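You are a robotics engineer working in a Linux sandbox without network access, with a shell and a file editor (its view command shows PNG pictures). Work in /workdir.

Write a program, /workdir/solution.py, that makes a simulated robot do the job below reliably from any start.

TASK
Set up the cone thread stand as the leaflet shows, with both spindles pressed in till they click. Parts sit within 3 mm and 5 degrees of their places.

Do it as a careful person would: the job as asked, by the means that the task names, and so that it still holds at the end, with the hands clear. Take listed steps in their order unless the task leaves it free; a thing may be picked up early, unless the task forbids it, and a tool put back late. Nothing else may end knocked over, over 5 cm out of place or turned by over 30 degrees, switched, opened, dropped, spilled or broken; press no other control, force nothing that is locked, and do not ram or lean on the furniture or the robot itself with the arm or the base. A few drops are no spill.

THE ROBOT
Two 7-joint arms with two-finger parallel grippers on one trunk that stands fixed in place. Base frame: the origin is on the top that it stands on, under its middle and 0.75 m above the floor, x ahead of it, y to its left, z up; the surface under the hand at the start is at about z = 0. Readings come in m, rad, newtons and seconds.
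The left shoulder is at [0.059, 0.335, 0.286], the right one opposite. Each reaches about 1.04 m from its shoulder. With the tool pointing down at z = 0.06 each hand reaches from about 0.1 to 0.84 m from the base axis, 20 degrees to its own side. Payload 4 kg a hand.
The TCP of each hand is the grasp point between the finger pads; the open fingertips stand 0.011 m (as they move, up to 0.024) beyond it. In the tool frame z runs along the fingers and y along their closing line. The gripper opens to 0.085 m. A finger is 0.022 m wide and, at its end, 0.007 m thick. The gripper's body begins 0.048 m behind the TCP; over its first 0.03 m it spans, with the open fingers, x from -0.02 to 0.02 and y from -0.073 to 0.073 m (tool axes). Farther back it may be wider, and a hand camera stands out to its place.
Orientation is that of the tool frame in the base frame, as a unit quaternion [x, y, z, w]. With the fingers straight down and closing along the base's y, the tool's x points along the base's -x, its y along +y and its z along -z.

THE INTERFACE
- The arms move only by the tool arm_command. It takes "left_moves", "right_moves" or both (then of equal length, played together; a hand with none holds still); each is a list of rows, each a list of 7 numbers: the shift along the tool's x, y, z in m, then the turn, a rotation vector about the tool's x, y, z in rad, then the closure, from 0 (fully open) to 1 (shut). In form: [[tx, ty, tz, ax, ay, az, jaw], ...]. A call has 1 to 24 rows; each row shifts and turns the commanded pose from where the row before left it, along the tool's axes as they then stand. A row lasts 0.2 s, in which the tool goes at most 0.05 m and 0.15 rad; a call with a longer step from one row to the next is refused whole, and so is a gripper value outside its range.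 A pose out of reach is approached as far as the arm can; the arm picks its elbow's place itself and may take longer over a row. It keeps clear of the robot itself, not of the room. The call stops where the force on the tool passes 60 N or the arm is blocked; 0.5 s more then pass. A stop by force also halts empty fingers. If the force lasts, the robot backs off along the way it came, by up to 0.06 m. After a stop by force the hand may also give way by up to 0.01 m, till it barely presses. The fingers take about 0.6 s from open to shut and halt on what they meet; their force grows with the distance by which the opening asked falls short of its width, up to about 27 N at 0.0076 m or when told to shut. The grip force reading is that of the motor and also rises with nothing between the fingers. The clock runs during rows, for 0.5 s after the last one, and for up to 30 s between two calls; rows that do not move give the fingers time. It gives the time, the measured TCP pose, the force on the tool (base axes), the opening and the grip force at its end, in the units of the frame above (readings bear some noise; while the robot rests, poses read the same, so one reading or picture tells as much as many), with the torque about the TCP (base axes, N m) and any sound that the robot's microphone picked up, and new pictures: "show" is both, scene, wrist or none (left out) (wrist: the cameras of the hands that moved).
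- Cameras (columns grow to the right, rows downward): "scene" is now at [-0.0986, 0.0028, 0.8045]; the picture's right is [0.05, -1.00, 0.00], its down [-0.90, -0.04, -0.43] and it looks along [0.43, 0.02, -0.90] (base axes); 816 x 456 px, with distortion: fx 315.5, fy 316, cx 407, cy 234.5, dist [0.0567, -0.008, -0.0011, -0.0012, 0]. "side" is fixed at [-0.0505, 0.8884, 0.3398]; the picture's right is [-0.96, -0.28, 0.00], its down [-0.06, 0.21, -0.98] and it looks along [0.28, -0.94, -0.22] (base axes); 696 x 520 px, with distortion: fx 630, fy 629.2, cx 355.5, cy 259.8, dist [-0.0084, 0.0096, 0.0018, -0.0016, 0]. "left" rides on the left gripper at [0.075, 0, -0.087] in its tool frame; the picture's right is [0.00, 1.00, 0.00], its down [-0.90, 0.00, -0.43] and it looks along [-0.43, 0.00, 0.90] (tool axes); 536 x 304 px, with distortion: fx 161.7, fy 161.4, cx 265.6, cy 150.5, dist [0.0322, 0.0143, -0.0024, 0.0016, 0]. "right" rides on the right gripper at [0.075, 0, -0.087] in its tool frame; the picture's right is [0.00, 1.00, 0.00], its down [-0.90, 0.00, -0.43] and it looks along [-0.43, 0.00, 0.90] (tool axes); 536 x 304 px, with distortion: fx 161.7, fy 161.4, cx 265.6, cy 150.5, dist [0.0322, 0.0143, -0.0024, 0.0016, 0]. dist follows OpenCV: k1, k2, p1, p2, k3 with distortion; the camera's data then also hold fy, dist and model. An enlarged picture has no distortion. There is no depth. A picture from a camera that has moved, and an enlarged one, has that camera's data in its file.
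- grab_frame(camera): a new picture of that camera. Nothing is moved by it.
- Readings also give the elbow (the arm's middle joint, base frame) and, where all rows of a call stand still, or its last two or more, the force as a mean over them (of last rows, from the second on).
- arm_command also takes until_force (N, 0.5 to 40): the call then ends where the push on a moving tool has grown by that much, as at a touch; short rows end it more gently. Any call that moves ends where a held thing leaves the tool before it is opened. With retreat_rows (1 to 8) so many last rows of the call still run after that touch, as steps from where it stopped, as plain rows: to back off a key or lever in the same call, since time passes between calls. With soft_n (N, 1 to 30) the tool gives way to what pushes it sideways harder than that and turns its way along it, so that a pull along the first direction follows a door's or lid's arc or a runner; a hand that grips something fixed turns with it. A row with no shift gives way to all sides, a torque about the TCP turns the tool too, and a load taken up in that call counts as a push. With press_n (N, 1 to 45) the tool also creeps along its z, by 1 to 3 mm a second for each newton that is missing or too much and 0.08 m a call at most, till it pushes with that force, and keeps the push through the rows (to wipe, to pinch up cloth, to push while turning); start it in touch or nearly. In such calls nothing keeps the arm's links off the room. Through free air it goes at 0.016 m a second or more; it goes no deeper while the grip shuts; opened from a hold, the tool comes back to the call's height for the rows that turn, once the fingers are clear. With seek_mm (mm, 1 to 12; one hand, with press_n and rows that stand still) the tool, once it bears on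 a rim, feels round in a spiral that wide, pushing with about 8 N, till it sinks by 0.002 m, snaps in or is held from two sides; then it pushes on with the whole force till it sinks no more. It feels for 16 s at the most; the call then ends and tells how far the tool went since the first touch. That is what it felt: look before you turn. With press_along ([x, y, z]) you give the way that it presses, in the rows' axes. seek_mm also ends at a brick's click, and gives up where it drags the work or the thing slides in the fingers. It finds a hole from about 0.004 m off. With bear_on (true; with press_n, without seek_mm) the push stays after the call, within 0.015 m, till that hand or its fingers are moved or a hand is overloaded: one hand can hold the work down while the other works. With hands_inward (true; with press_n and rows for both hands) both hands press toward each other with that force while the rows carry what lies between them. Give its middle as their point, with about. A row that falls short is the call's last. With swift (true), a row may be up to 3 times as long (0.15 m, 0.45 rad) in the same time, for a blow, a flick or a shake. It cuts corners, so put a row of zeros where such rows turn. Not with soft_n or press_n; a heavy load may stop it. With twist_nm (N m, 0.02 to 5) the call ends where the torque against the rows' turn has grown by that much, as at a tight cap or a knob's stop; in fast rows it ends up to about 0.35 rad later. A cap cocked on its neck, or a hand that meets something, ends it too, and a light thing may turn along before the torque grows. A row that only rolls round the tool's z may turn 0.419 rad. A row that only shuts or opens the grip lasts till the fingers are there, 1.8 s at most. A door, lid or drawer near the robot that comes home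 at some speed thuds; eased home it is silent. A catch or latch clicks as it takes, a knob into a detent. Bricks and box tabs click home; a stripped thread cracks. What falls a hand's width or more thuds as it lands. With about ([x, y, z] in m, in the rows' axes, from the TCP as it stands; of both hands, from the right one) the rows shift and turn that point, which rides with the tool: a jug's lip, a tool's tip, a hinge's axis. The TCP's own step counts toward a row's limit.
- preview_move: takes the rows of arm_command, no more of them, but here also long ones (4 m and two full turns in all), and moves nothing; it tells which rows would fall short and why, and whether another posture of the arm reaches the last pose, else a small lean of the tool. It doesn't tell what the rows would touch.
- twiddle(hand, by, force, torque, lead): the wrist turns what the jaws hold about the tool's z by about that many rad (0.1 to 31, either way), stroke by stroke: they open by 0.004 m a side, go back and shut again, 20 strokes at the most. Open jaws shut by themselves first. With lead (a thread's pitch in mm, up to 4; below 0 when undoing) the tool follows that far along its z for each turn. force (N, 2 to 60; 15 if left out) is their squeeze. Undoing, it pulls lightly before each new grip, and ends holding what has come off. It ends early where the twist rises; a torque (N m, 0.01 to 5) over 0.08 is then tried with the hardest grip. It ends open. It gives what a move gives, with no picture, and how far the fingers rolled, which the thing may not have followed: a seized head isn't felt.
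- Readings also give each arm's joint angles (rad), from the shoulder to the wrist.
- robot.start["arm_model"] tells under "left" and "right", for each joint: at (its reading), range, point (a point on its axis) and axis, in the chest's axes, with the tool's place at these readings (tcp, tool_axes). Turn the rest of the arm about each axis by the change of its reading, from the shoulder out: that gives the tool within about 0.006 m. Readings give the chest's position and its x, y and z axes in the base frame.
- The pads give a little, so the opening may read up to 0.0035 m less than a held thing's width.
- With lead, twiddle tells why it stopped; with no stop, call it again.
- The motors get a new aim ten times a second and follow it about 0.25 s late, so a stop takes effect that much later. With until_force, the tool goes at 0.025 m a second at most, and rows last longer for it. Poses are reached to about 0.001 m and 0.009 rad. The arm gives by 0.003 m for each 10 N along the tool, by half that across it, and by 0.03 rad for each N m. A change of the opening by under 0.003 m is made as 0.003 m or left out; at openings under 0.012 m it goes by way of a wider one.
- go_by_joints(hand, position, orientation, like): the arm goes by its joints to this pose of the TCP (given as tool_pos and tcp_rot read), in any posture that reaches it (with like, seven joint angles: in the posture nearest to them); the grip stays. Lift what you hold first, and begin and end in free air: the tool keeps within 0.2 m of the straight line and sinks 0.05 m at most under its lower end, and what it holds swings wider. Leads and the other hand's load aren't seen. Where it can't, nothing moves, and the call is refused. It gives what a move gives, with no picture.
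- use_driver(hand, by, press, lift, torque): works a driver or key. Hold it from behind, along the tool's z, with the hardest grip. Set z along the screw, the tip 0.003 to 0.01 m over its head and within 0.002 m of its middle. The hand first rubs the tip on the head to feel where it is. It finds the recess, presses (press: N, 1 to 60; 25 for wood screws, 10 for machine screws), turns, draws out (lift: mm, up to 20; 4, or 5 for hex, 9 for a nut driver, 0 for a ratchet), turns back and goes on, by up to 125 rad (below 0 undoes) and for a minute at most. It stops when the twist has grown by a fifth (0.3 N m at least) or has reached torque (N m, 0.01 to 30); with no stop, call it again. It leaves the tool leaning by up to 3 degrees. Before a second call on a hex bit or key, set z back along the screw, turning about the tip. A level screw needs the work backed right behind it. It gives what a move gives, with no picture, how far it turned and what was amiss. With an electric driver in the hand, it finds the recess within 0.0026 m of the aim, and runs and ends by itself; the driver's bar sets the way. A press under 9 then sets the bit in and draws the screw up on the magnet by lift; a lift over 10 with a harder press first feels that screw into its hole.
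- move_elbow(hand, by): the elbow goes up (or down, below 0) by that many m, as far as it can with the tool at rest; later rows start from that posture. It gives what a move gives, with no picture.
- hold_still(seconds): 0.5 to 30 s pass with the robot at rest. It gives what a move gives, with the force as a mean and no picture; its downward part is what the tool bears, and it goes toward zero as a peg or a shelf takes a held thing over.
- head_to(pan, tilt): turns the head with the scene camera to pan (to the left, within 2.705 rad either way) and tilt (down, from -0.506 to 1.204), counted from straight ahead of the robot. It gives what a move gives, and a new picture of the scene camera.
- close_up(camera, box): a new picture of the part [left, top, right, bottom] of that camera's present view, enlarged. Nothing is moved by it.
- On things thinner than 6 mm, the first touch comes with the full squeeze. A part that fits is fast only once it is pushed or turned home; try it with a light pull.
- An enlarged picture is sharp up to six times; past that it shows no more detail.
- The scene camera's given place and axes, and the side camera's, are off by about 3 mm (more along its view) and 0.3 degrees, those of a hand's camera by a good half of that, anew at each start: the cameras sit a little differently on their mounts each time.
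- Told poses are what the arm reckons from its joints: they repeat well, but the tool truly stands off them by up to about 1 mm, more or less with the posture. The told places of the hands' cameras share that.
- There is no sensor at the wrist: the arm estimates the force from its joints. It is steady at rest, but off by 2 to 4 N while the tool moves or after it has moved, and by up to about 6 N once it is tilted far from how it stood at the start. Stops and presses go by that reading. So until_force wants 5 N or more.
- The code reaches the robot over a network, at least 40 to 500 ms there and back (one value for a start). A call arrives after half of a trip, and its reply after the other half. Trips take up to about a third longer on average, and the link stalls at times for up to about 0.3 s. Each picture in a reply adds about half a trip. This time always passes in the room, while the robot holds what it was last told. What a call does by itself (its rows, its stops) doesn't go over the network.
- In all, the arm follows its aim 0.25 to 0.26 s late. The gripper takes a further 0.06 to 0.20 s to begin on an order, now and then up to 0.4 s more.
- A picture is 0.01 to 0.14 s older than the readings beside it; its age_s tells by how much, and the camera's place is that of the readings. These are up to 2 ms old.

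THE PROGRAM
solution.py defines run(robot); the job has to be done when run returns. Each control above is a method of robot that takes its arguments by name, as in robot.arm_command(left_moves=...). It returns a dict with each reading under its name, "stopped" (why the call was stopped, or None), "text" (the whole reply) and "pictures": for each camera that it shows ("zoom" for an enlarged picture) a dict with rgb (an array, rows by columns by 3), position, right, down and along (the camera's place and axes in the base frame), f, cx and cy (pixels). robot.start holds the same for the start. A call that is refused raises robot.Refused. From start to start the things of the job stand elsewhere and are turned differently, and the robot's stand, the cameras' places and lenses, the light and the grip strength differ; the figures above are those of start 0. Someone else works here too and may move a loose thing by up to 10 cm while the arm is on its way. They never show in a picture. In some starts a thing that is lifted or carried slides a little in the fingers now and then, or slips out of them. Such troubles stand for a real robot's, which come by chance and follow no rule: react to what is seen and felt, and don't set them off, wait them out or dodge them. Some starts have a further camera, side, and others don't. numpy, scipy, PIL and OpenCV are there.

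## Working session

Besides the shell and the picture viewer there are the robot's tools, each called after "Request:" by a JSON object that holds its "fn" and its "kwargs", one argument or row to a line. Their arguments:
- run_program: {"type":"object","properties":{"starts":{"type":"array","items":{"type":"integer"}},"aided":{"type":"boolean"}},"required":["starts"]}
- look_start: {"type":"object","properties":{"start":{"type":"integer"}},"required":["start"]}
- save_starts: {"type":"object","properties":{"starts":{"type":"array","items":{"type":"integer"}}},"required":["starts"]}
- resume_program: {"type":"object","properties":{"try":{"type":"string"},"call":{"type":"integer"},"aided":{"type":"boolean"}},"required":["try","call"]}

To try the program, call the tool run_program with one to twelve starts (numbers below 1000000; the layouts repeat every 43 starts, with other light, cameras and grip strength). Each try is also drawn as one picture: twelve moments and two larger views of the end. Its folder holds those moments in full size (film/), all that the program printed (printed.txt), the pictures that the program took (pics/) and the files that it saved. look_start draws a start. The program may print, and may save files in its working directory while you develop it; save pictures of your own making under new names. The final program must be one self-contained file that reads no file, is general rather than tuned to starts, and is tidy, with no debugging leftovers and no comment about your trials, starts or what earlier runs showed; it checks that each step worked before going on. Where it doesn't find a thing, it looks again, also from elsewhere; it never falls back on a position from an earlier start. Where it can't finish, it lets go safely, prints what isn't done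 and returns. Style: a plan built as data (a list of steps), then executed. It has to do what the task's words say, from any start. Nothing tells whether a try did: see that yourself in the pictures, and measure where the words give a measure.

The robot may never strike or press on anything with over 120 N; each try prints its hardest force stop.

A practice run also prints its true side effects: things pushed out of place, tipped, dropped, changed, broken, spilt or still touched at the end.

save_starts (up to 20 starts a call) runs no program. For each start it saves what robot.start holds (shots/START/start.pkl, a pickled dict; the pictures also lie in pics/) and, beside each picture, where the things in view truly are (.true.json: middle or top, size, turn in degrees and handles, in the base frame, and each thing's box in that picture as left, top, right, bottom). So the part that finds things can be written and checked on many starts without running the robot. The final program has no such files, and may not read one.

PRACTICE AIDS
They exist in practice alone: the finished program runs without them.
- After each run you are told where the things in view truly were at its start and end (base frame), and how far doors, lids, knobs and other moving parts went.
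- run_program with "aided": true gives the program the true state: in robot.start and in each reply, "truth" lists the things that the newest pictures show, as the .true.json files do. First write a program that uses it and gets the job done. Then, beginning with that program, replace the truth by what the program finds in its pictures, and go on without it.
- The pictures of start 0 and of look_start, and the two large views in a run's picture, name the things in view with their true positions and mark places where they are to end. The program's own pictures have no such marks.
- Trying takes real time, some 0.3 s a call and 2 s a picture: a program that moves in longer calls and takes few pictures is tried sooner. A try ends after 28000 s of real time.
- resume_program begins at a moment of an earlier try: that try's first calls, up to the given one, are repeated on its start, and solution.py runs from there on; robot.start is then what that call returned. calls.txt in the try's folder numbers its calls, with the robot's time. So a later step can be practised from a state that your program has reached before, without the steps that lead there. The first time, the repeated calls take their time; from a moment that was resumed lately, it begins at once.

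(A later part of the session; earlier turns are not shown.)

```bash
cd /workdir && cat src/g_bench.py src/h_planner.py
```

```text
# ---------------------------------------------------------------- what is on the table

TABLE = ((0.0, -0.72), (0.56, 0.62))
LEAFLET_ZONE = ((0.42, -0.45), (0.72, 0.45))
SURE = 0.56                 # the quality of a fit from which a thing counts as seen


class Part(Thing):
    """A thing on the table. `homes` are the boards, and the poses on them, where it may stand in a rack."""

    def __init__(self, name, kind, homes=()):
        super().__init__(kind.shape, frame())
        self.name, self.kind, self.homes = name, kind, homes
        self.known = False
        self.seat = None

    def middle(self, pose=None):
        return (self.pose if pose is None else pose) @ frame(MM * self.kind.centre * UP)

    def corners(self, pose=None):
        return carry(self.pose if pose is None else pose, np.concatenate(self.shape.hulls))

    def play(self, pose, slack):
        """How far the part may be from a pose in which it was seen or is expected."""
        if not self.kind.grips:
            return Play((slack, slack, 0.5), (0.1, 0.1, 0.6 * slack), pose)
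        tilt = 0.4 * slack if self.homes else 1.5 * slack
        return Play((slack,) * 3, (tilt, tilt, 0 if self.kind.round else slack), self.middle(pose))


class Bench:
    """Finds the things on the table and keeps track of them."""

    def __init__(self, rig):
        self.rig = rig
        self.leaflet, self.base = Part("leaflet", LEAFLET), Part("base", BASE)
        spindle_board, mast_board = Part("spindle board", SPINDLE_BOARD), Part("mast board", MAST_BOARD)
        rack = [(spindle_board, frame(MM * np.array([x, 55, 8]))) for x in (0, -50)]
        self.parts = [self.leaflet, self.base, spindle_board, mast_board,
                      Part("mast", MAST, [(mast_board, frame(MM * np.array([0, 60, 8])))]),
                      Part("spindle", SPINDLE, rack), Part("spindle", SPINDLE, rack),
                      Part("red cone", RED_CONE), Part("blue cone", BLUE_CONE),
                      Part("holder", HOLDER), Part("holder", HOLDER)]

    def known(self, *without):
        return [part for part in self.parts if part.known and part not in without]

    def screens(self, part, pose):
        """The things that may hide some of a part: all others, but for those that it rests on."""
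        level = part.middle(pose)[2, 3]
        return [other for other in self.known(part) if other is self.leaflet or other.corners()[:, 2].max() > level + 0.015]

    def put(self, part, pose):
        """Take a part to be at this pose; what is seated on the base goes with it."""
        part.pose, part.known = pose, True
        for other in self.parts:
            if part is self.base and other.seat is not None:
                other.pose = pose @ other.seat

    def cameras_for(self, point, count):
        """The cameras that have the clearest view of a point, the nearer the better."""
        def blur(camera):
            local = carry(inverse(camera.pose), point)
            sight = np.linspace(point, camera.pose[:3, 3], 40)[2:-6]
            solids = [solid for arm in self.rig.arms for solid in arm.body()]
            hidden = min(solid.distance(sight).min() for solid in solids) < 0
            outside = (np.abs(local[:2]) * np.diag(camera.lens)[:2] > 0.48 * camera.size * local[2]).any()
            return np.linalg.norm(local) / camera.lens[0, 0] + hidden + 2 * outside
        cameras = sorted([self.rig.scene, *self.rig.cameras.values()], key=blur)
        return [camera for camera in cameras[:count] if camera is cameras[0] or blur(camera) < 2]

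    def inspect(self, part, pose, cameras, slack):
        """Fit a part, near a pose, to new close views."""
        views = [self.rig.look(camera, part.corners(pose), 0.02) for camera in cameras]
        views = [view for view in views if view]
        return fit(part.shape, pose, views, part.play(pose, slack), self.screens(part, pose)), views

    def follow(self, part, camera, slack=3):
        """Look whether a part is still where it was, and refine its pose."""
        match, _ = self.inspect(part, part.pose, [camera], slack)
        if match.quality < SURE - 0.06:
            part.known = False
            raise Trouble(f"the {part.name} is not where it was")
        self.put(part, match.pose)

    def overview(self):
        """Views of the whole table from the head, and of what lies under each hand."""
        zones = [(self.rig.scene, (0.27, y, 0), 0.29) for y in (-0.38, 0.22)]
        for arm, camera in self.rig.cameras.items():
            under = 0.8 * arm.pose[:3, 3] * [1, 1.25, 0] if arm.pose[2, 3] > 0.3 else arm.pose[:3, 3] * [1, 1, 0]
            zones.append((camera, under, 0.24))
        views = [self.rig.look(camera, centre + half * np.array([[1, 0, 0], [-1, 0, 0], [0, 1, 0], [0, -1, 0]]))
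                 for camera, centre, half in zones]
        return [view for view in views if view]

    def guesses(self, part, views):
        """Poses at which a part may be, the likeliest first; those in a rack come before all others."""
        for board, place in part.homes:
            if board.known:
                yield board.pose @ place
        ranked = []
        region = LEAFLET_ZONE if part is self.leaflet else TABLE
        masks = [other for other in self.known(part) if other.kind.grips or other is self.leaflet]
        for view in views:
            for pose, score in search(part.kind, view, region, masks):
                match = fit(part.shape, pose, [view], part.play(pose, 4), self.screens(part, pose))
                ranked.append((match.likeness + score, match.pose))
        tried = []
        for merit, pose in sorted(ranked, key=lambda guess: -guess[0]):
            if merit > 0.75 and len(tried) < 4 and all(not self.alike(part, pose, other) for other in tried):
                tried.append(pose)
                yield pose

    @staticmethod
    def alike(part, a, b):
        distance, angle = apart(part.middle(a), part.middle(b))
        return distance < 0.012 and (a[:3, 2] @ b[:3, 2] > 0.97 if part.kind.round else angle < 0.2)

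    def taken(self, part, pose):
        """Whether another thing of its sort is already known to be there."""
        return any(bool(other.kind.grips) == bool(part.kind.grips)
                   and apart(part.middle(pose), other.middle())[0] < (0.015 if part.kind.grips else 0.08)
                   for other in self.known(part))

    def spot(self, part, views):
        """Search views for a part and check each guess from close by; tells whether it was found."""
        best = None
        for pose in self.guesses(part, views):
            if self.taken(part, pose):
                continue
            cameras = [self.rig.scene] if part is self.leaflet else self.cameras_for(part.middle(pose)[:3, 3], 2)
            match, close = self.inspect(part, pose, cameras, 4)
            if not self.taken(part, match.pose) and (best is None or match.likeness > best[0].likeness):
                best = match, close
            if best and best[0].likeness > (SURE if part.homes else SURE + 0.12):
                break
        if best is None or best[0].likeness < SURE:
            return False
        self.put(part, self.label_in_front(*best) if part is self.base else best[0].pose)
        return True

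    @staticmethod
    def label_in_front(match, views):
        """The base's pose, turned end for end if the brass label is on the other side."""
        label = MM * np.mgrid[-26:27:4, -43:-36:3, 20:21].reshape(3, -1).T
        poses, brass = [match.pose, match.pose @ spun(np.pi)], np.zeros(2)
        for view, (index, pose) in itertools.product(views, enumerate(poses)):
            points = carry(pose, label)
            colours = np.log(sample(view.rgb, view.project(points)[0][None])[0] + 25)
            brass[index] += np.clip(colours @ [1, -0.7, -0.3], 0, 0.15) @ view.shows(points, view.screen)
        return poses[brass.argmax()]

    def register(self, view):
        """Shift a view so that the base lies in it just where it is taken to be; tells whether that worked."""
        slack = 2.5 + view.doubt / MM
        pose, view.doubt = self.base.pose, 0
        match = fit(BASE.shape, pose, [view], Play((slack,) * 3, (0.3, 0.3, 0.8), pose), self.screens(self.base, pose))
        if match.quality < SURE:
            return False
        mended = pose @ inverse(match.pose) @ view.pose
        if view.camera is self.rig.scene:
            view.camera.mend, view.camera.doubt = inverse(view.camera.mount) @ mended, 2 * MM
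        view.pose, view.doubt = mended, 0.15 * MM + np.linalg.norm(match.spread[:2]) / 2
        return True

    def gauge(self, part, arm, play):
        """Measure a part on or just over the base, against the base, from all sides that show it."""
        corners = part.corners()
        foot = np.array([*part.pose[:2, 3], 0.02])
        window = np.vstack([corners * [1, 1, 0] + np.minimum(corners[:, 2:], 0.15) * UP,
                            foot + 0.04 * np.column_stack([np.cos(circle(8)), np.sin(circle(8)), np.zeros(8)])])
        own = self.rig.cameras[arm]
        cameras = [own] + [camera for camera in self.cameras_for(part.pose[:3, 3], 3) if camera is not own]
        views = [self.rig.look(camera, window, 0.005) for camera in cameras]
        views = [view for view in views if view and self.register(view)]
        if not views:
            self.base.known = False
            raise Trouble("the base is not where it was")
        matches = []
        for scale in (1, 3):
            wider = Play(scale * np.array(play.shift), scale * np.array(play.turn), play.pivot)
            matches.append(fit(part.shape, part.pose, views, wider, self.screens(part, part.pose)))
            if matches[-1].quality > SURE:
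                break
        return max(matches, key=lambda match: match.quality - 0.05 * (match is not matches[0]))


# ---------------------------------------------------------------- planning moves

DOWN = frame(turn=(np.pi, 0, 0))
STATIONS = ((0.35, 0.37), (0.30, 0.58), (0.36, 0.14), (0.42, 0.30))      # x, and y to a hand's own side


def placed(balls, poses):
    """Balls (x, y, z, radius), carried to each of many poses."""
    centres = balls[:, :3] @ poses[:, :3, :3].transpose(0, 2, 1) + poses[:, None, :3, 3]
    return np.concatenate([centres, np.broadcast_to(balls[:, 3:], (*centres.shape[:2], 1))], 2)


def strung(starts, ends, radius, count):
    centres = np.linspace(starts, ends, count, axis=1)
    return np.concatenate([centres, np.full((*centres.shape[:2], 1), radius)], 2)


def gaps(balls, things, far=0.04):
    """For each row of balls, its gap to each thing; gaps wider than `far` aren't told apart."""
    table = np.full((len(balls), len(things)), far)
    for index, thing in enumerate(things):
        local = carry(inverse(thing.pose), balls[..., :3])
        corners = np.concatenate(thing.shape.hulls)
        reach = far + balls[..., 3:]
        near = ((local > corners.min(0) - reach) & (local < corners.max(0) + reach)).all(-1)
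        np.minimum.at(table[:, index], np.nonzero(near)[0], thing.shape.distance(local[near]) - balls[near][:, 3])
    return table


def gaps_to_line(balls, starts, ends):
    """For each row of balls, its gap to a straight line."""
    span = (ends - starts)[:, None]
    offsets = balls[..., :3] - starts[:, None]
    share = np.clip((offsets * span).sum(2) / (span * span).sum(2), 0, 1)
    return (np.linalg.norm(offsets - share[..., None] * span, axis=2) - balls[..., 3]).min(1)


@dataclass
class Grasp:
    """A way for one arm to take a part: the tool's pose in the part's axes."""
    arm: Arm
    grip: Grip
    pose: np.ndarray
    cost: float

    @property
    def opening(self):
        return min(self.grip.width + 30, WIDE_OPEN)


class Planner:
    """Chooses grasps and paths that the arms can reach and that keep clear of everything."""

    def __init__(self, rig, bench):
        self.rig, self.bench = rig, bench

    def station(self, arm, index=0):
        """A pose in which a hand waits, clear of the work, and looks down on the table."""
        x, out = STATIONS[index]
        if index == 0 and self.bench.base.known:
            out = max(out, arm.side * self.bench.base.pose[1, 3] + 0.31)
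        return frame((x, arm.side * out, 0.37)) @ DOWN

    def posture(self, arm, tools, flip=False):
        count = len(tools)
        return arm.chain.solve(tools, arm.chain.postures(tools, np.zeros(count), np.full(count, flip)))

    def room(self, arm, tools, joints, opening, things, other_joints=None):
        """For each pose, the gaps of hand and arm to the table, to the robot's own body and to each thing."""
        points = arm.chain.forward(joints)[0]
        hand = placed(np.vstack([fingers(round(opening)).balls, WRIST.balls]), tools)
        links = np.concatenate([strung(points[:, 1], points[:, 3], 0.056, 8)[:, 2:],
                                strung(points[:, 3], points[:, 5], 0.05, 7)], 1)
        whole = np.concatenate([hand, links], 1)
        body = np.column_stack([gaps(hand, [arm.column]), gaps_to_line(hand, points[:, 1], points[:, 3]) - 0.056,
                                gaps(whole, self.rig.head + self.rig.other(arm).body(other_joints))])
        return np.column_stack([(whole[..., 2] - whole[..., 3]).min(1), body.min(1) - 3 * MM, gaps(whole, things)])

    def rate(self, arm, tools, opening, things):
        """What each tool pose costs in awkwardness and tightness; infinite where it can't be taken."""
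        costs = np.full(len(tools), np.inf)
        waiting = self.posture(self.rig.other(arm), self.station(self.rig.other(arm))[None])[0][0]
        for flip in (False, True):
            joints, reached = self.posture(arm, tools, flip)
            margin = arm.chain.margin(joints)
            rows = np.flatnonzero(reached & (margin > 0.06) & (tools[:, 2, 2] < 0.15))
            if len(rows):
                room = self.room(arm, tools[rows], joints[rows], opening, things, waiting)
                cost = (2 * (np.clip(1 - room[:, 1:] / 0.025, 0, 1) ** 2).sum(1) + 2 * flip + 1 + tools[rows, 2, 2]
                        + 5 * np.maximum(0.45 - margin[rows], 0) + 5 * np.maximum(0.5 - np.abs(joints[rows, 5]), 0)
                        + 0.12 * np.abs(joints[rows] - arm.joints).max(1) + 0.3 * np.abs(joints[rows, 4]))
                costs[rows] = np.minimum(costs[rows], np.where(room.min(1) > 0.5 * MM, cost, np.inf))
        return costs

    def rate_placing(self, arm, part, tools, opening, goal):
        """As rate, for poses that set a part down at a goal; those that hide it from the head cost more."""
        costs = self.rate(arm, tools, opening, self.bench.known(part))
        hand = placed(np.vstack([fingers(round(opening)).balls, WRIST.balls]), tools)
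        ends = [np.tile(point, (len(tools), 1)) for point in (goal[:3, 3], self.rig.scene.pose[:3, 3])]
        return costs + np.clip(1 - gaps_to_line(hand, *ends) / 0.02, 0, 1)

    def grasps(self, part, goal):
        """The ways to take a part so that it can be set down at a goal, the best first."""
        spins = np.array([spun(angle) for angle in part.kind.spins])
        start = part.pose
        if part.kind.round and lean_of(start) > 5 * DEG:
            start = start @ spun(np.arctan2(-start[2, 1], -start[2, 0]))
        found = []
        for arm, grip in itertools.product(self.rig.arms, part.kind.grips):
            for tilt in grip.tilts:
                grasp = Grasp(arm, grip, grip.pose(tilt), grip.cost + 1.5 * (arm.side * part.pose[1, 3] < -0.1))
                tools = start @ spins @ grasp.pose
                tips = carry(grip.pose(tilt), MM * fingertip(grip.width) * UP)
                taking = self.rate(arm, tools, grasp.opening, self.bench.known()) + 4 * np.abs(tools[:, 2, 1])
                shut = placed(fingers(round(grip.width)).balls, tools)
                floor = np.column_stack([(shut[..., 2] - shut[..., 3]).min(1), gaps(shut, self.bench.known(part))])
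                taking[floor.min(1) < 0.5 * MM] = np.inf
                if np.isfinite(taking).any():
                    placing = self.rate_placing(arm, part, goal @ spins @ grasp.pose, grip.width + 20, goal).min()
                    found += [Grasp(arm, grip, inverse(part.pose) @ tool, grasp.cost + cost + placing)
                              for tool, cost in zip(tools, taking) if np.isfinite(cost + placing)]
        return sorted(found, key=lambda grasp: grasp.cost)

    def placings(self, arm, goal, opening):
        """The poses, all as good as the goal, at which an arm can set down what it holds, the best first."""
        goals = goal @ np.array([spun(angle) for angle in arm.part.kind.spins])
        costs = self.rate_placing(arm, arm.part, goals @ inverse(arm.hold), opening, goal)
        return [goals[index] for index in np.argsort(costs) if np.isfinite(costs[index])]

    def track(self, arm, poses):
        """The joint angles that an arm takes along a path, or None if it can't follow it."""
        joints = [arm.joints]
        for pose in poses:
            (angles,), (reached,) = arm.chain.solve(pose[None], joints[-1][None], 8)
            limit = min(0.02, arm.chain.margin(arm.joints) - 0.005)
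            if not reached or arm.chain.margin(angles) < limit or np.abs(angles - joints[-1]).max() > 0.6:
                return None
            joints.append(angles)
        return np.array(joints[1:])

    def crossings(self, arm, target):
        """Ways across to a target, as poses still to be raised: the tool turns as if the joints went straight."""
        ends = [self.posture(arm, target[None], flip) for flip in (False, True)]
        ends = [joints[0] for joints, reached in ends if reached[0] and arm.chain.margin(joints[0]) > 0]
        shares = np.linspace(0, 1, 17)[:, None]
        for end in sorted(ends, key=lambda joints: np.abs(joints - arm.joints).sum()):
            guide = arm.chain.forward(arm.joints + shares * (end - arm.joints))[2]
            bulge = guide[:, :3, 3] - (1 - shares) * guide[0, :3, 3] - shares * guide[-1, :3, 3]
            for amount in (0, 1):
                poses = guide.copy()
                poses[0], poses[-1] = arm.pose, target
                poses[:, :3, 3] = (1 - shares) * arm.pose[:3, 3] + shares * target[:3, 3] + amount * bulge
                yield poses

    def route(self, arm, target, onward=(), lowest=0.0):
        """A clear path up, across and down to a target from which the poses `onward` can be reached, or None."""
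        things = self.bench.known(arm.part)
        stride = 0.03 if arm.part else 0.04
        for across in self.crossings(arm, target):
            lows = max(lowest, min(arm.pose[2, 3], target[2, 3]))
            for height in np.arange(lows, 0.5, 0.035):
                across[:, 2, 3] = np.linspace(max(arm.pose[2, 3], height), max(target[2, 3], height), len(across))
                if not self.clear(arm, across, things):
                    continue
                rise, fall = line(arm.pose, across[0], stride), line(across[-1], target, stride)
                path = [*rise, across[0], *thinned(across, stride), across[-1], *fall]
                joints = self.track(arm, [*path, *onward])
                if joints is None:
                    break
                room = self.room(arm, np.array([*path, *onward]), joints, arm.opening, things)
                if room[len(rise):].min() > 0 and self.rig.reaches(arm, [*path, *onward]):
                    return path
        return None

    @staticmethod
    def clear(arm, tools, things):
        """Whether the hand, and what it holds, pass well over the table and all things."""
        tools = np.array([pose for a, b in zip(tools, tools[1:]) for pose in (a, blend(a, b, 0.5))] + [tools[-1]])
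        balls = placed(np.vstack([fingers(round(arm.opening)).balls, WRIST.balls]), tools)
        if arm.part:
            balls = np.concatenate([balls, placed(arm.part.shape.balls, tools @ arm.hold)], 1)
        return (balls[..., 2] - balls[..., 3]).min() > 0.04 and gaps(balls, things).min(initial=1) > 0.022


def thinned(poses, stride):
    """A path through poses, after the first, in about even steps of a stride."""
    sizes = [max(distance / stride, angle / min(4 * stride, 0.14)) for distance, angle in map(apart, poses, poses[1:])]
    run = np.concatenate([[0], np.cumsum(sizes) + 1e-9 * np.arange(1, len(poses))])
    marks = np.interp(np.linspace(0, run[-1], int(np.ceil(run[-1])) + 1)[1:], run, np.arange(len(poses)))
    return [blend(poses[int(mark - 1e-9)], poses[int(mark - 1e-9) + 1], mark - int(mark - 1e-9)) for mark in marks]
```

```bash
cd /workdir && cat src/i_job.py; cat tools/tail_dev.py; cat build.sh; cat tools/tr.py
```

```text
# ---------------------------------------------------------------- the job

@dataclass
class Step:
    """One step of the leaflet: a part, and its seat in mm along the base (label in front) and over the table."""
    text: str
    kind: Kind
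    along: float
    height: float

    @property
    def seat(self):
        return frame(MM * np.array([self.along, 0, self.height]))


PLAN = [
    Step("press the left spindle into the base", SPINDLE, -HOLE, 7),
    Step("press the right spindle into the base", SPINDLE, HOLE, 7),
    Step("slide a holder onto the left spindle", HOLDER, -HOLE, 20),
    Step("slide a holder onto the right spindle", HOLDER, HOLE, 20),
    Step("set the red cone on the left holder", RED_CONE, -HOLE, 23),
    Step("set the blue cone on the right holder", BLUE_CONE, HOLE, 23),
    Step("stand the mast in its socket, eyes over the cones", MAST, 0, 8),
]
TRIES = 7
TOUCH = 7                   # N


class Job:
    """Carries out the steps of the plan."""

    def __init__(self, robot):
        self.rig = Rig(robot)
        self.bench = Bench(self.rig)
        self.planner = Planner(self.rig, self.bench)

    # moving about

    def travel(self, arm, target, onward=(), lowest=0.0):
        path = self.planner.route(arm, target, onward, lowest)
        if path:
            self.rig.play(arm, path)
        return bool(path)

    def park(self, arm, index=0):
        station = self.planner.station(arm, index)
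        if apart(arm.pose, station)[0] < 0.02:
            return
        if not arm.part:
            arm.asked = WIDE_OPEN if arm.pose[2, 3] > 0.24 else arm.asked
        lowest = 0.16 if self.bench.leaflet.known else 0.31
        if not self.travel(arm, station, lowest=lowest):
            raise Trouble(f"no way for the {arm.name} hand to its station")
        if not arm.part and arm.asked < WIDE_OPEN:
            self.rig.set_fingers(arm, WIDE_OPEN)

    # finding things

    def survey(self):
        for arm in self.rig.arms:
            self.park(arm)
            self.rig.calibrate(arm)
        self.rig.turn_head(-0.15, 1.12)
        self.find([self.bench.leaflet])
        self.find([part for part in self.bench.parts if not part.known])

    def find(self, parts):
        """Look for parts from where the hands are, then from one station after another."""
        for index in (None, *range(len(STATIONS))):
            if index is not None:
                for arm in self.rig.arms:
                    self.park(arm, index)
            if parts == [self.bench.leaflet]:
                views = [self.rig.look(self.rig.scene, [[0.45, -0.5, 0], [0.45, 0.45, 0], [0.7, 0, 0.3]])]
            else:
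                views = self.bench.overview()
            parts = [part for part in parts if not self.bench.spot(part, views)]
            if not parts:
                return
        raise Trouble(f"can't find the {parts[0].name}")

    # handling parts

    def take(self, part, goal):
        """Pick a part up in a way that lets it be set down at the goal; gives the arm that holds it."""
        grasps = self.planner.grasps(part, goal)
        for grasp in grasps[:12]:
            arm, target = grasp.arm, part.pose @ grasp.pose
            self.park(self.rig.other(arm))
            if abs(arm.asked - grasp.opening) > 3:
                self.rig.set_fingers(arm, grasp.opening)
            standoff = target @ frame(-0.09 * UP)
            if self.travel(arm, standoff, line(standoff, target, 0.015)):
                break
        else:
            raise Trouble(f"no way to take the {part.name}")
        camera = self.rig.cameras[arm]
        for back in (0.045, 0):
            self.bench.follow(part, camera)
            target = part.pose @ grasp.pose
            depth = carry(inverse(target), arm.pose[:3, 3])[2]
            self.rig.go(arm, target @ frame(depth * UP))
            if self.rig.go(arm, target @ frame(-back * UP), 0.005, until_force=TOUCH):
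                self.back_off(arm)
                raise Trouble(f"the hand met something on its way to the {part.name}")
        try:
            self.bench.follow(part, camera, slack=2)
        except Trouble:
            self.back_off(arm)
            raise
        off = (part.pose @ grasp.pose)[:3, 3] - arm.pose[:3, 3]
        if np.linalg.norm(off[:2]) > 0.7 * MM:
            self.rig.go(arm, shifted(arm.pose, off * [1, 1, 0]), 0.003, until_force=TOUCH)
        self.rig.set_fingers(arm, grasp.grip.width - 12)
        if abs(arm.opening - grasp.grip.width) > 2 + 0.12 * grasp.grip.width:
            width = arm.opening
            self.let_go(arm, grasp.opening)
            raise Trouble(f"the fingers closed to {width:.0f} mm on the {part.name}")
        arm.part, arm.hold, arm.gripped = part, inverse(arm.pose) @ part.pose, arm.opening
        self.rig.go(arm, shifted(arm.pose, 0.032 * UP), 0.012)
        return arm

    def back_off(self, arm):
        self.rig.go(arm, arm.pose @ frame(-0.08 * UP), 0.02)

    def let_go(self, arm, opening):
        arm.part = None
        self.rig.set_fingers(arm, opening)
        self.back_off(arm)

    def bring(self, arm, goal, height):
        """Carry the held part to a height over a goal; gives the goal, turned as suits the arm."""
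        for goal in self.planner.placings(arm, goal, arm.gripped + 20)[:8]:
            tool = goal @ inverse(arm.hold)
            above = shifted(tool, (height - goal[2, 3]) * UP)
            if self.travel(arm, above, line(above, tool, 0.02)):
                return goal
        raise Trouble(f"no way to carry the {arm.part.name} to its place")

    def steer(self, arm, pose, stride=0.02, **options):
        """Move the held part to a pose."""
        return self.rig.go(arm, pose @ inverse(arm.hold), stride, **options)

    def align(self, arm, seat, gap):
        """Bring the held part's foot just over the mouth of its seat, measuring it against the base."""
        part = arm.part
        for _ in range(5):
            match = self.bench.gauge(part, arm, Play((2, 0.8, 2.5), (1, 3, 1), arm.pose))
            if match.quality > SURE - 0.15:
                arm.hold, part.pose = inverse(arm.pose) @ match.pose, match.pose
            goal = self.bench.base.pose @ seat
            hover = shifted(goal, (MM * part.kind.mouth + gap - goal[2, 3]) * UP)
            if part.kind.round:
                hover = hover @ spun(yaw_of(inverse(hover) @ part.pose))
            off = np.linalg.norm((hover - part.pose)[:2, 3])
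            print("  align", part.name, np.round(1000 * (hover - part.pose)[:3, 3], 2), np.round(apart(hover, part.pose)[1] / DEG, 2), np.round(match.agreed, 2), np.round(match.shown, 2), np.round(match.spread[:3] * 1000, 2))
            if off < (1.5 if part.kind in (RED_CONE, BLUE_CONE) else 0.4) * MM and apart(hover, part.pose)[1] < 1.2 * DEG and abs((hover - part.pose)[2, 3]) < 2 * MM:
                break
            self.steer(arm, hover, 0.004, until_force=TOUCH)
        return goal

    def insert(self, arm, step):
        part, base = arm.part, self.bench.base
        self.park(self.rig.other(arm))
        goal = self.bring(arm, base.pose @ step.seat, max(MM * part.kind.mouth + 0.035, 0.065))
        seat = inverse(base.pose) @ goal
        self.bench.follow(base, self.rig.cameras[arm])
        goal = base.pose @ seat
        if self.steer(arm, shifted(goal, (MM * part.kind.mouth + 0.006 - goal[2, 3]) * UP), 0.005, until_force=TOUCH):
            self.rig.go(arm, shifted(arm.pose, 0.03 * UP))
            raise Trouble(f"the {part.name} met something over its place")
        goal = self.align(arm, seat, 0.003)
        self.rig.clicked = False
        left = lambda: part.pose[2, 3] - goal[2, 3]
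        touched = self.rig.go(arm, shifted(arm.pose, -0.009 * UP), 0.0015, until_force=TOUCH)
        print("  entered", touched, round(left() * 1000, 1))
        if not touched and left() > 0.008:
            touched = self.rig.go(arm, shifted(arm.pose, (0.005 - left()) * UP), 0.005, until_force=TOUCH + 3)
            print("  slid", touched, round(left() * 1000, 1))
        if not touched:
            touched = self.rig.go(arm, shifted(arm.pose, (-0.006 - left()) * UP), 0.0015, until_force=TOUCH)
            print("  down", touched, round(left() * 1000, 1), self.rig.clicked)
        if part.kind.clicks and not self.rig.clicked and left() < 0.009:
            touched = self.rig.go(arm, shifted(arm.pose, (-0.006 - left()) * UP), 0.0015, until_force=25)
            print("  pressed", touched, round(left() * 1000, 1), self.rig.clicked)
        if left() > 0.008:
            self.rig.go(arm, shifted(arm.pose, (MM * part.kind.mouth + 0.01 - part.pose[2, 3]) * UP), 0.01)
            raise Trouble(f"the {part.name} did not go in")
        self.let_go(arm, arm.gripped + 20)
        part.seat = step.seat
        self.bench.put(base, base.pose)
        if part.kind.clicks and not self.rig.clicked:
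            self.press(arm, part)
        match = self.bench.gauge(part, arm, Play((1, 1, 3), (1, 1, 1), part.pose))
        print("  seated", np.round(1000 * (inverse(part.pose) @ match.pose)[:3, 3], 2), round(lean_of(match.pose) / DEG, 1), np.round(match.agreed, 2))

    def press(self, arm, part):
        """Press a spindle home with the shut fingertips."""
        tools = part.pose @ np.array([spun(angle) for angle in circle(24)]) @ Grip(86.5, 0, 0, ()).pose(0)
        costs = self.planner.rate(arm, tools, 0, self.bench.known(part))
        self.rig.set_fingers(arm, 0)
        for tool in tools[np.argsort(costs)][:min(8, np.isfinite(costs).sum())]:
            if self.travel(arm, shifted(tool, 0.03 * UP), [tool]):
                self.rig.go(arm, shifted(tool, 0.004 * UP), 0.005, until_force=TOUCH)
                self.rig.go(arm, shifted(tool, -0.02 * UP), 0.002, until_force=40)
                print("  fingertips", self.rig.clicked)
                self.back_off(arm)
                return

    def attempt(self, step):
        part = next(part for part in self.bench.parts if part.kind is step.kind and part.seat is None)
        lost = [thing for thing in (self.bench.base, part) if not thing.known]
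        if lost:
            self.find(lost)
        arm = next((arm for arm in self.rig.arms if arm.part is part), None)
        self.insert(arm or self.take(part, self.bench.base.pose @ step.seat), step)

    def do(self, step):
        for _ in range(TRIES):
            try:
                self.attempt(step)
                return True
            except Trouble as trouble:
                print(f"{step.text}: {trouble}")
        return False


def run(robot):
    job = Job(robot)
    job.survey()
    for step in PLAN:
        if not job.do(step):
            print("not done:", step.text)
            break
        print("done:", step.text)
    for arm in job.rig.arms:
        job.park(arm)


# ======================= development tail (never in the final file)
import pickle, time, traceback
_LOG = dict(views=[], fits=[])
_NAMES = {id(v.shape): k for k, v in list(globals().items()) if isinstance(v, Kind)}
_NAMES[id(OPEN_PADS)] = "PADS"
_T0 = time.process_time()
_out = open("trace.txt", "w")
def trace(*a): print(*a, file=_out, flush=True)
_print = print
def print(*a, **k):
    _print(*a, **({"file": _out, "flush": True} | k))
    if not k and not str(a[0]).startswith("  "): _print(*a)
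_call = Rig.call
def _call2(self, control, **kw):
    self.n = getattr(self, "n", 0) + 1
    r = _call(self, control, **kw)
    if control == "close_up":
        self.lastpic = r["pictures"]["zoom"]
    else:
        extra = [l[:260] for l in r["text"].split("\n") if l and not l.startswith(("left_", "right_", "chest", "head pan", "t:", "left joints", "right joints", "truth", "stopped"))]
        h = "left" if "left_moves" in kw else "right"
        rows = kw.get(h + "_moves", [])
        if control == "arm_command":
            trace("#%d t=%.0f cpu=%.0f" % (self.n, r["t"], time.process_time() - _T0), h, len(rows), {k: v for k, v in kw.items() if "moves" not in k}, r[h + "_tool_pos"], "F", r[h + "_wrist_force"], "w", r[h + "_grip_width"], "q", np.round(r[h + "_joint angles"], 1).tolist(), (r["stopped"] or "")[:90], [e for e in extra if "stopped in" not in e] or "")
        else:
            trace("#%d" % self.n, control, extra)
    return r
Rig.call = _call2
_look = Rig.look
def _look2(self, camera, points, margin=0.0):
    v = _look(self, camera, points, margin)
    if v is not None:
        v.index = len(_LOG["views"])
        p = dict(self.lastpic); p["rgb"] = cv2.imencode(".png", p["rgb"])[1]
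        _LOG["views"].append(dict(pic=p, cam=camera.name, pose=v.pose, doubt=v.doubt, call=self.n, screen=cv2.imencode(".png", (np.clip(v.screen, 0, 6.5) * 1e4).astype(np.uint16))[1],
                                  arms={a.name: (a.pose, a.joints, a.opening) for a in self.arms}))
    return v
Rig.look = _look2
_fit = fit
def fit(shape, pose, views, play, others=()):
    m = _fit(shape, pose, views, play, others)
    who = sys._getframe(1).f_code.co_name
    if who == "inspect": who = sys._getframe(2).f_code.co_name
    _LOG["fits"].append(dict(shape=_NAMES[id(shape)], pose=pose, views=[(v.index, v.pose, v.doubt) for v in views], play=(play.shift, play.turn, play.pivot), who=who,
                             others=[(_NAMES[id(o.shape)], o.pose) for o in others], out=(m.pose, m.shown, m.agreed, m.spread, m.quality)))
    if who != "guesses":
        trace("   fit%d" % (len(_LOG["fits"]) - 1), who, _NAMES[id(shape)], [v.camera.name[0] + str(v.index) for v in views], "q%.2f/%.2f" % (m.quality, m.likeness), np.round(m.agreed, 2), np.round(m.shown, 2), "at", np.round(m.pose[:3, 3] * 1000, 1), "moved", np.round((m.pose - pose)[:3, 3] * 1000, 1), "lean %.1f" % (lean_of(m.pose) / DEG))
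    return m
import sys
np.set_printoptions(suppress=True)
_run = run
def run(robot):
    try:
        _run(robot)
    except Exception:
        traceback.print_exc(file=sys.stdout); traceback.print_exc(file=_out)
    finally:
        _LOG["truth"] = robot.start.get("truth")
        pickle.dump(_LOG, open("log.pkl", "wb")); _out.close()
#!/bin/bash
# build.sh [dev]  -> solution.py
cd /workdir; cat src/*.py > solution.py
[ "$1" = dev ] && cat tools/tail_dev.py >> solution.py
[ -n "$2" ] && cat $2 >> solution.py
python3 -m py_compile solution.py && wc -l solution.py
# compact trace: tr.py START [-v]
import sys,glob,re
for a in sys.argv[1:]:
    if a[0]=='-': continue
    d=sorted(glob.glob(f'/workdir/runs/{a}*' if '_' in a else f'/workdir/runs/*_start{a}'))[-1];print('==',d[14:])
    for l in open(d+'/trace.txt'):
        l=re.sub(r'\s+',' ',l).strip().replace('[ ','[')
        if l.startswith('fit'):
            q=float(re.search(r' q([\d.]+)',l).group(1))
            if q<0.6 or '-f' in sys.argv: print('  ',l[:170])
        elif l.startswith('#'):
            if ('preview' in l and 'every row' not in l) or 'out of reach' in l or '-m' in sys.argv or re.search('heard: (?!snap)',l) or ('stopped' in l and 'as much as was asked' not in l): print('  ',l[:330])
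        elif not l.startswith('done') and ('-q' not in sys.argv or not re.match('align|entered|slid |down|pressed|seated',l)): print(l[:170])
```

```bash
cd /workdir; cat tools/dev.py; cat tools/sf.py; cat /tmp/lay.py; ls runs; ls runs/012_start5
```

```text
import glob,pickle,sys,time,os
for _f in sorted(glob.glob('/workdir/src/*.py')): exec(compile(open(_f).read(),_f,'exec'))
from PIL import Image
np.set_printoptions(precision=3,suppress=True,linewidth=170)
def campose(p):
    T=np.eye(4);T[:3,:3]=Rotation.from_matrix(np.array([p['right'],p['down'],p['along']]).T).as_matrix();T[:3,3]=p['position'];return T
def mkview(p,doubt=0.0): return View(p['cam'],p,campose(p),doubt)
def dataset(): return {int(f.split('start')[1].split('/')[0]):pickle.load(open(f,'rb')) for f in sorted(glob.glob('/workdir/runs/009_*/log.pkl')+glob.glob('/workdir/runs/010_*/log.pkl')) if 'start16' not in f}
def truth(d,name): return [t for t in d['start']['truth'] if t['name']==name]
def tpose(t,z=0): return frame([t['centre'][0],t['centre'][1],z],UP*t['yaw']*DEG)
def overlay(view,items,k=2,crop=None,mask=False):
    im=view.rgb.astype(np.uint8).copy()
    if mask: im[np.isfinite(view.screen)]//=2
    im=cv2.resize(im,None,fx=k,fy=k,interpolation=cv2.INTER_CUBIC);allp=[]
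    for shape,pose,col in items:
        o=Outline.of(shape,pose,view);px=view.project(o.points)[0];allp.append(px)
        for u in px:
            if np.abs(u).max()<5000: cv2.circle(im,tuple(int(round(c*16)) for c in (u+0.5)*k-0.5),12,col,-1,cv2.LINE_AA,4)
    if crop is not None and allp:
        px=np.concatenate(allp)*k;lo=np.maximum(px.min(0)-crop,0).astype(int);hi=(px.max(0)+crop).astype(int)
        c=im[lo[1]:max(hi[1],0),lo[0]:max(hi[0],0)]
        if c.size: im=c
    return im
def sheet(ims,path,W=1600):
    x=y=h=0;pos=[]
    for im in ims:
        if x+im.shape[1]>W and x>0: x=0;y+=h;h=0
        pos.append((x,y));x+=im.shape[1]+2;h=max(h,im.shape[0]+2)
    m=Image.new('RGB',(W,y+h))
    for im,p in zip(ims,pos): m.paste(Image.fromarray(im),p)
    m.save(path)
class Log:
    def __init__(s,run):
        s.dir=sorted(glob.glob(f'/workdir/runs/{run}*'))[-1] if '_' in str(run) else sorted(glob.glob(f'/workdir/runs/*_start{run}'))[-1]
        s.L=pickle.load(open(s.dir+'/log.pkl','rb'));s.fits=s.L['fits']
    def view(s,i,pose=None,doubt=None):
        e=s.L['views'][i];p=dict(e['pic']);p['rgb']=cv2.imdecode(p['rgb'],1)
        v=View(e['cam'],p,e['pose'] if pose is None else pose,e['doubt'] if doubt is None else doubt)
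        sc=cv2.imdecode(e['screen'],-1).astype(np.float32)/1e4;v.screen=np.where(sc>6.4,np.inf,sc).astype(np.float32);return v
    def shape(s,n): return OPEN_PADS if n=='PADS' else globals()[n].shape
    def case(s,i):
        f=s.fits[i];return s.shape(f['shape']),f['pose'],[s.view(*v) for v in f['views']],Play(*f['play']),[Thing(s.shape(n),p) for n,p in f['others']]
    def draw(s,i,k=1,refit=False,crop=None):
        sh,p,vs,pl,ot=s.case(i);out=fit(sh,p,vs,pl,ot) if refit else None
        if refit: print(i,out.quality,out.agreed,out.shown,(out.pose-p)[:3,3]*1000)
        ims=[]
        for v in vs:
            v.screen=v.screened(ot);ims.append(overlay(v,[(sh,out.pose if refit else s.fits[i]['out'][0],(255,0,255))],k,crop,mask=True))
        return ims
# sf.py START|RUN_start fit indices... -> /tmp/o.png
exec(open('/workdir/tools/dev.py').read())
L=Log(sys.argv[1]);ims=[]
for a in sys.argv[2:]:
    if a[0]=='v': ims.append(L.view(int(a[1:])).rgb.astype(np.uint8))
    else: ims+=L.draw(int(a.rstrip('r')),refit=a.endswith('r'))
sheet([cv2.resize(i,(530,300),interpolation=cv2.INTER_AREA) if i.shape[1]>540 else i[:, :530] for i in ims],'/tmp/o.png')
import json,glob,numpy as np
for s in range(43):
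    T={}
    for f in glob.glob(f'shots/{s}/pics/*.true.json'):
        for t in json.load(open(f))['things']: T[(t['name'],tuple(t['centre']))]=t
    def g(n): return [t for k,t in T.items() if k[0]==n]
    f=lambda t:'(%d,%d%s)'%(t['centre'][0]*1000,t['centre'][1]*1000,(' t%d y%d'%(t['tilt'],t['yaw']) if t['tilt']>2 else ''))
    b=g('thread stand base')[0];m=g('guide mast')
    print(s,'B',f(b),int(b['yaw']),'S',*[f(t) for t in g('spindle')][:1],'H',*[f(t) for t in g('cone holder')],'C',*[f(t) for t in g('thread cone')],'M',*[f(t)+str(int(t['yaw'])) for t in m],'L',f(g('thread stand leaflet')[0]))
004_start0
005_start0
006_start0
007_start0
008_start0
009_start27
009_start4
009_start6
010_start0
010_start11
010_start12
010_start16
010_start20
010_start24
010_start29
010_start32
010_start36
010_start38
010_start41
010_start5
011_start1
012_start1
012_start2
012_start5
calls.txt
film
film.png
log.pkl
pics
printed.txt
solution.py
trace.txt
```

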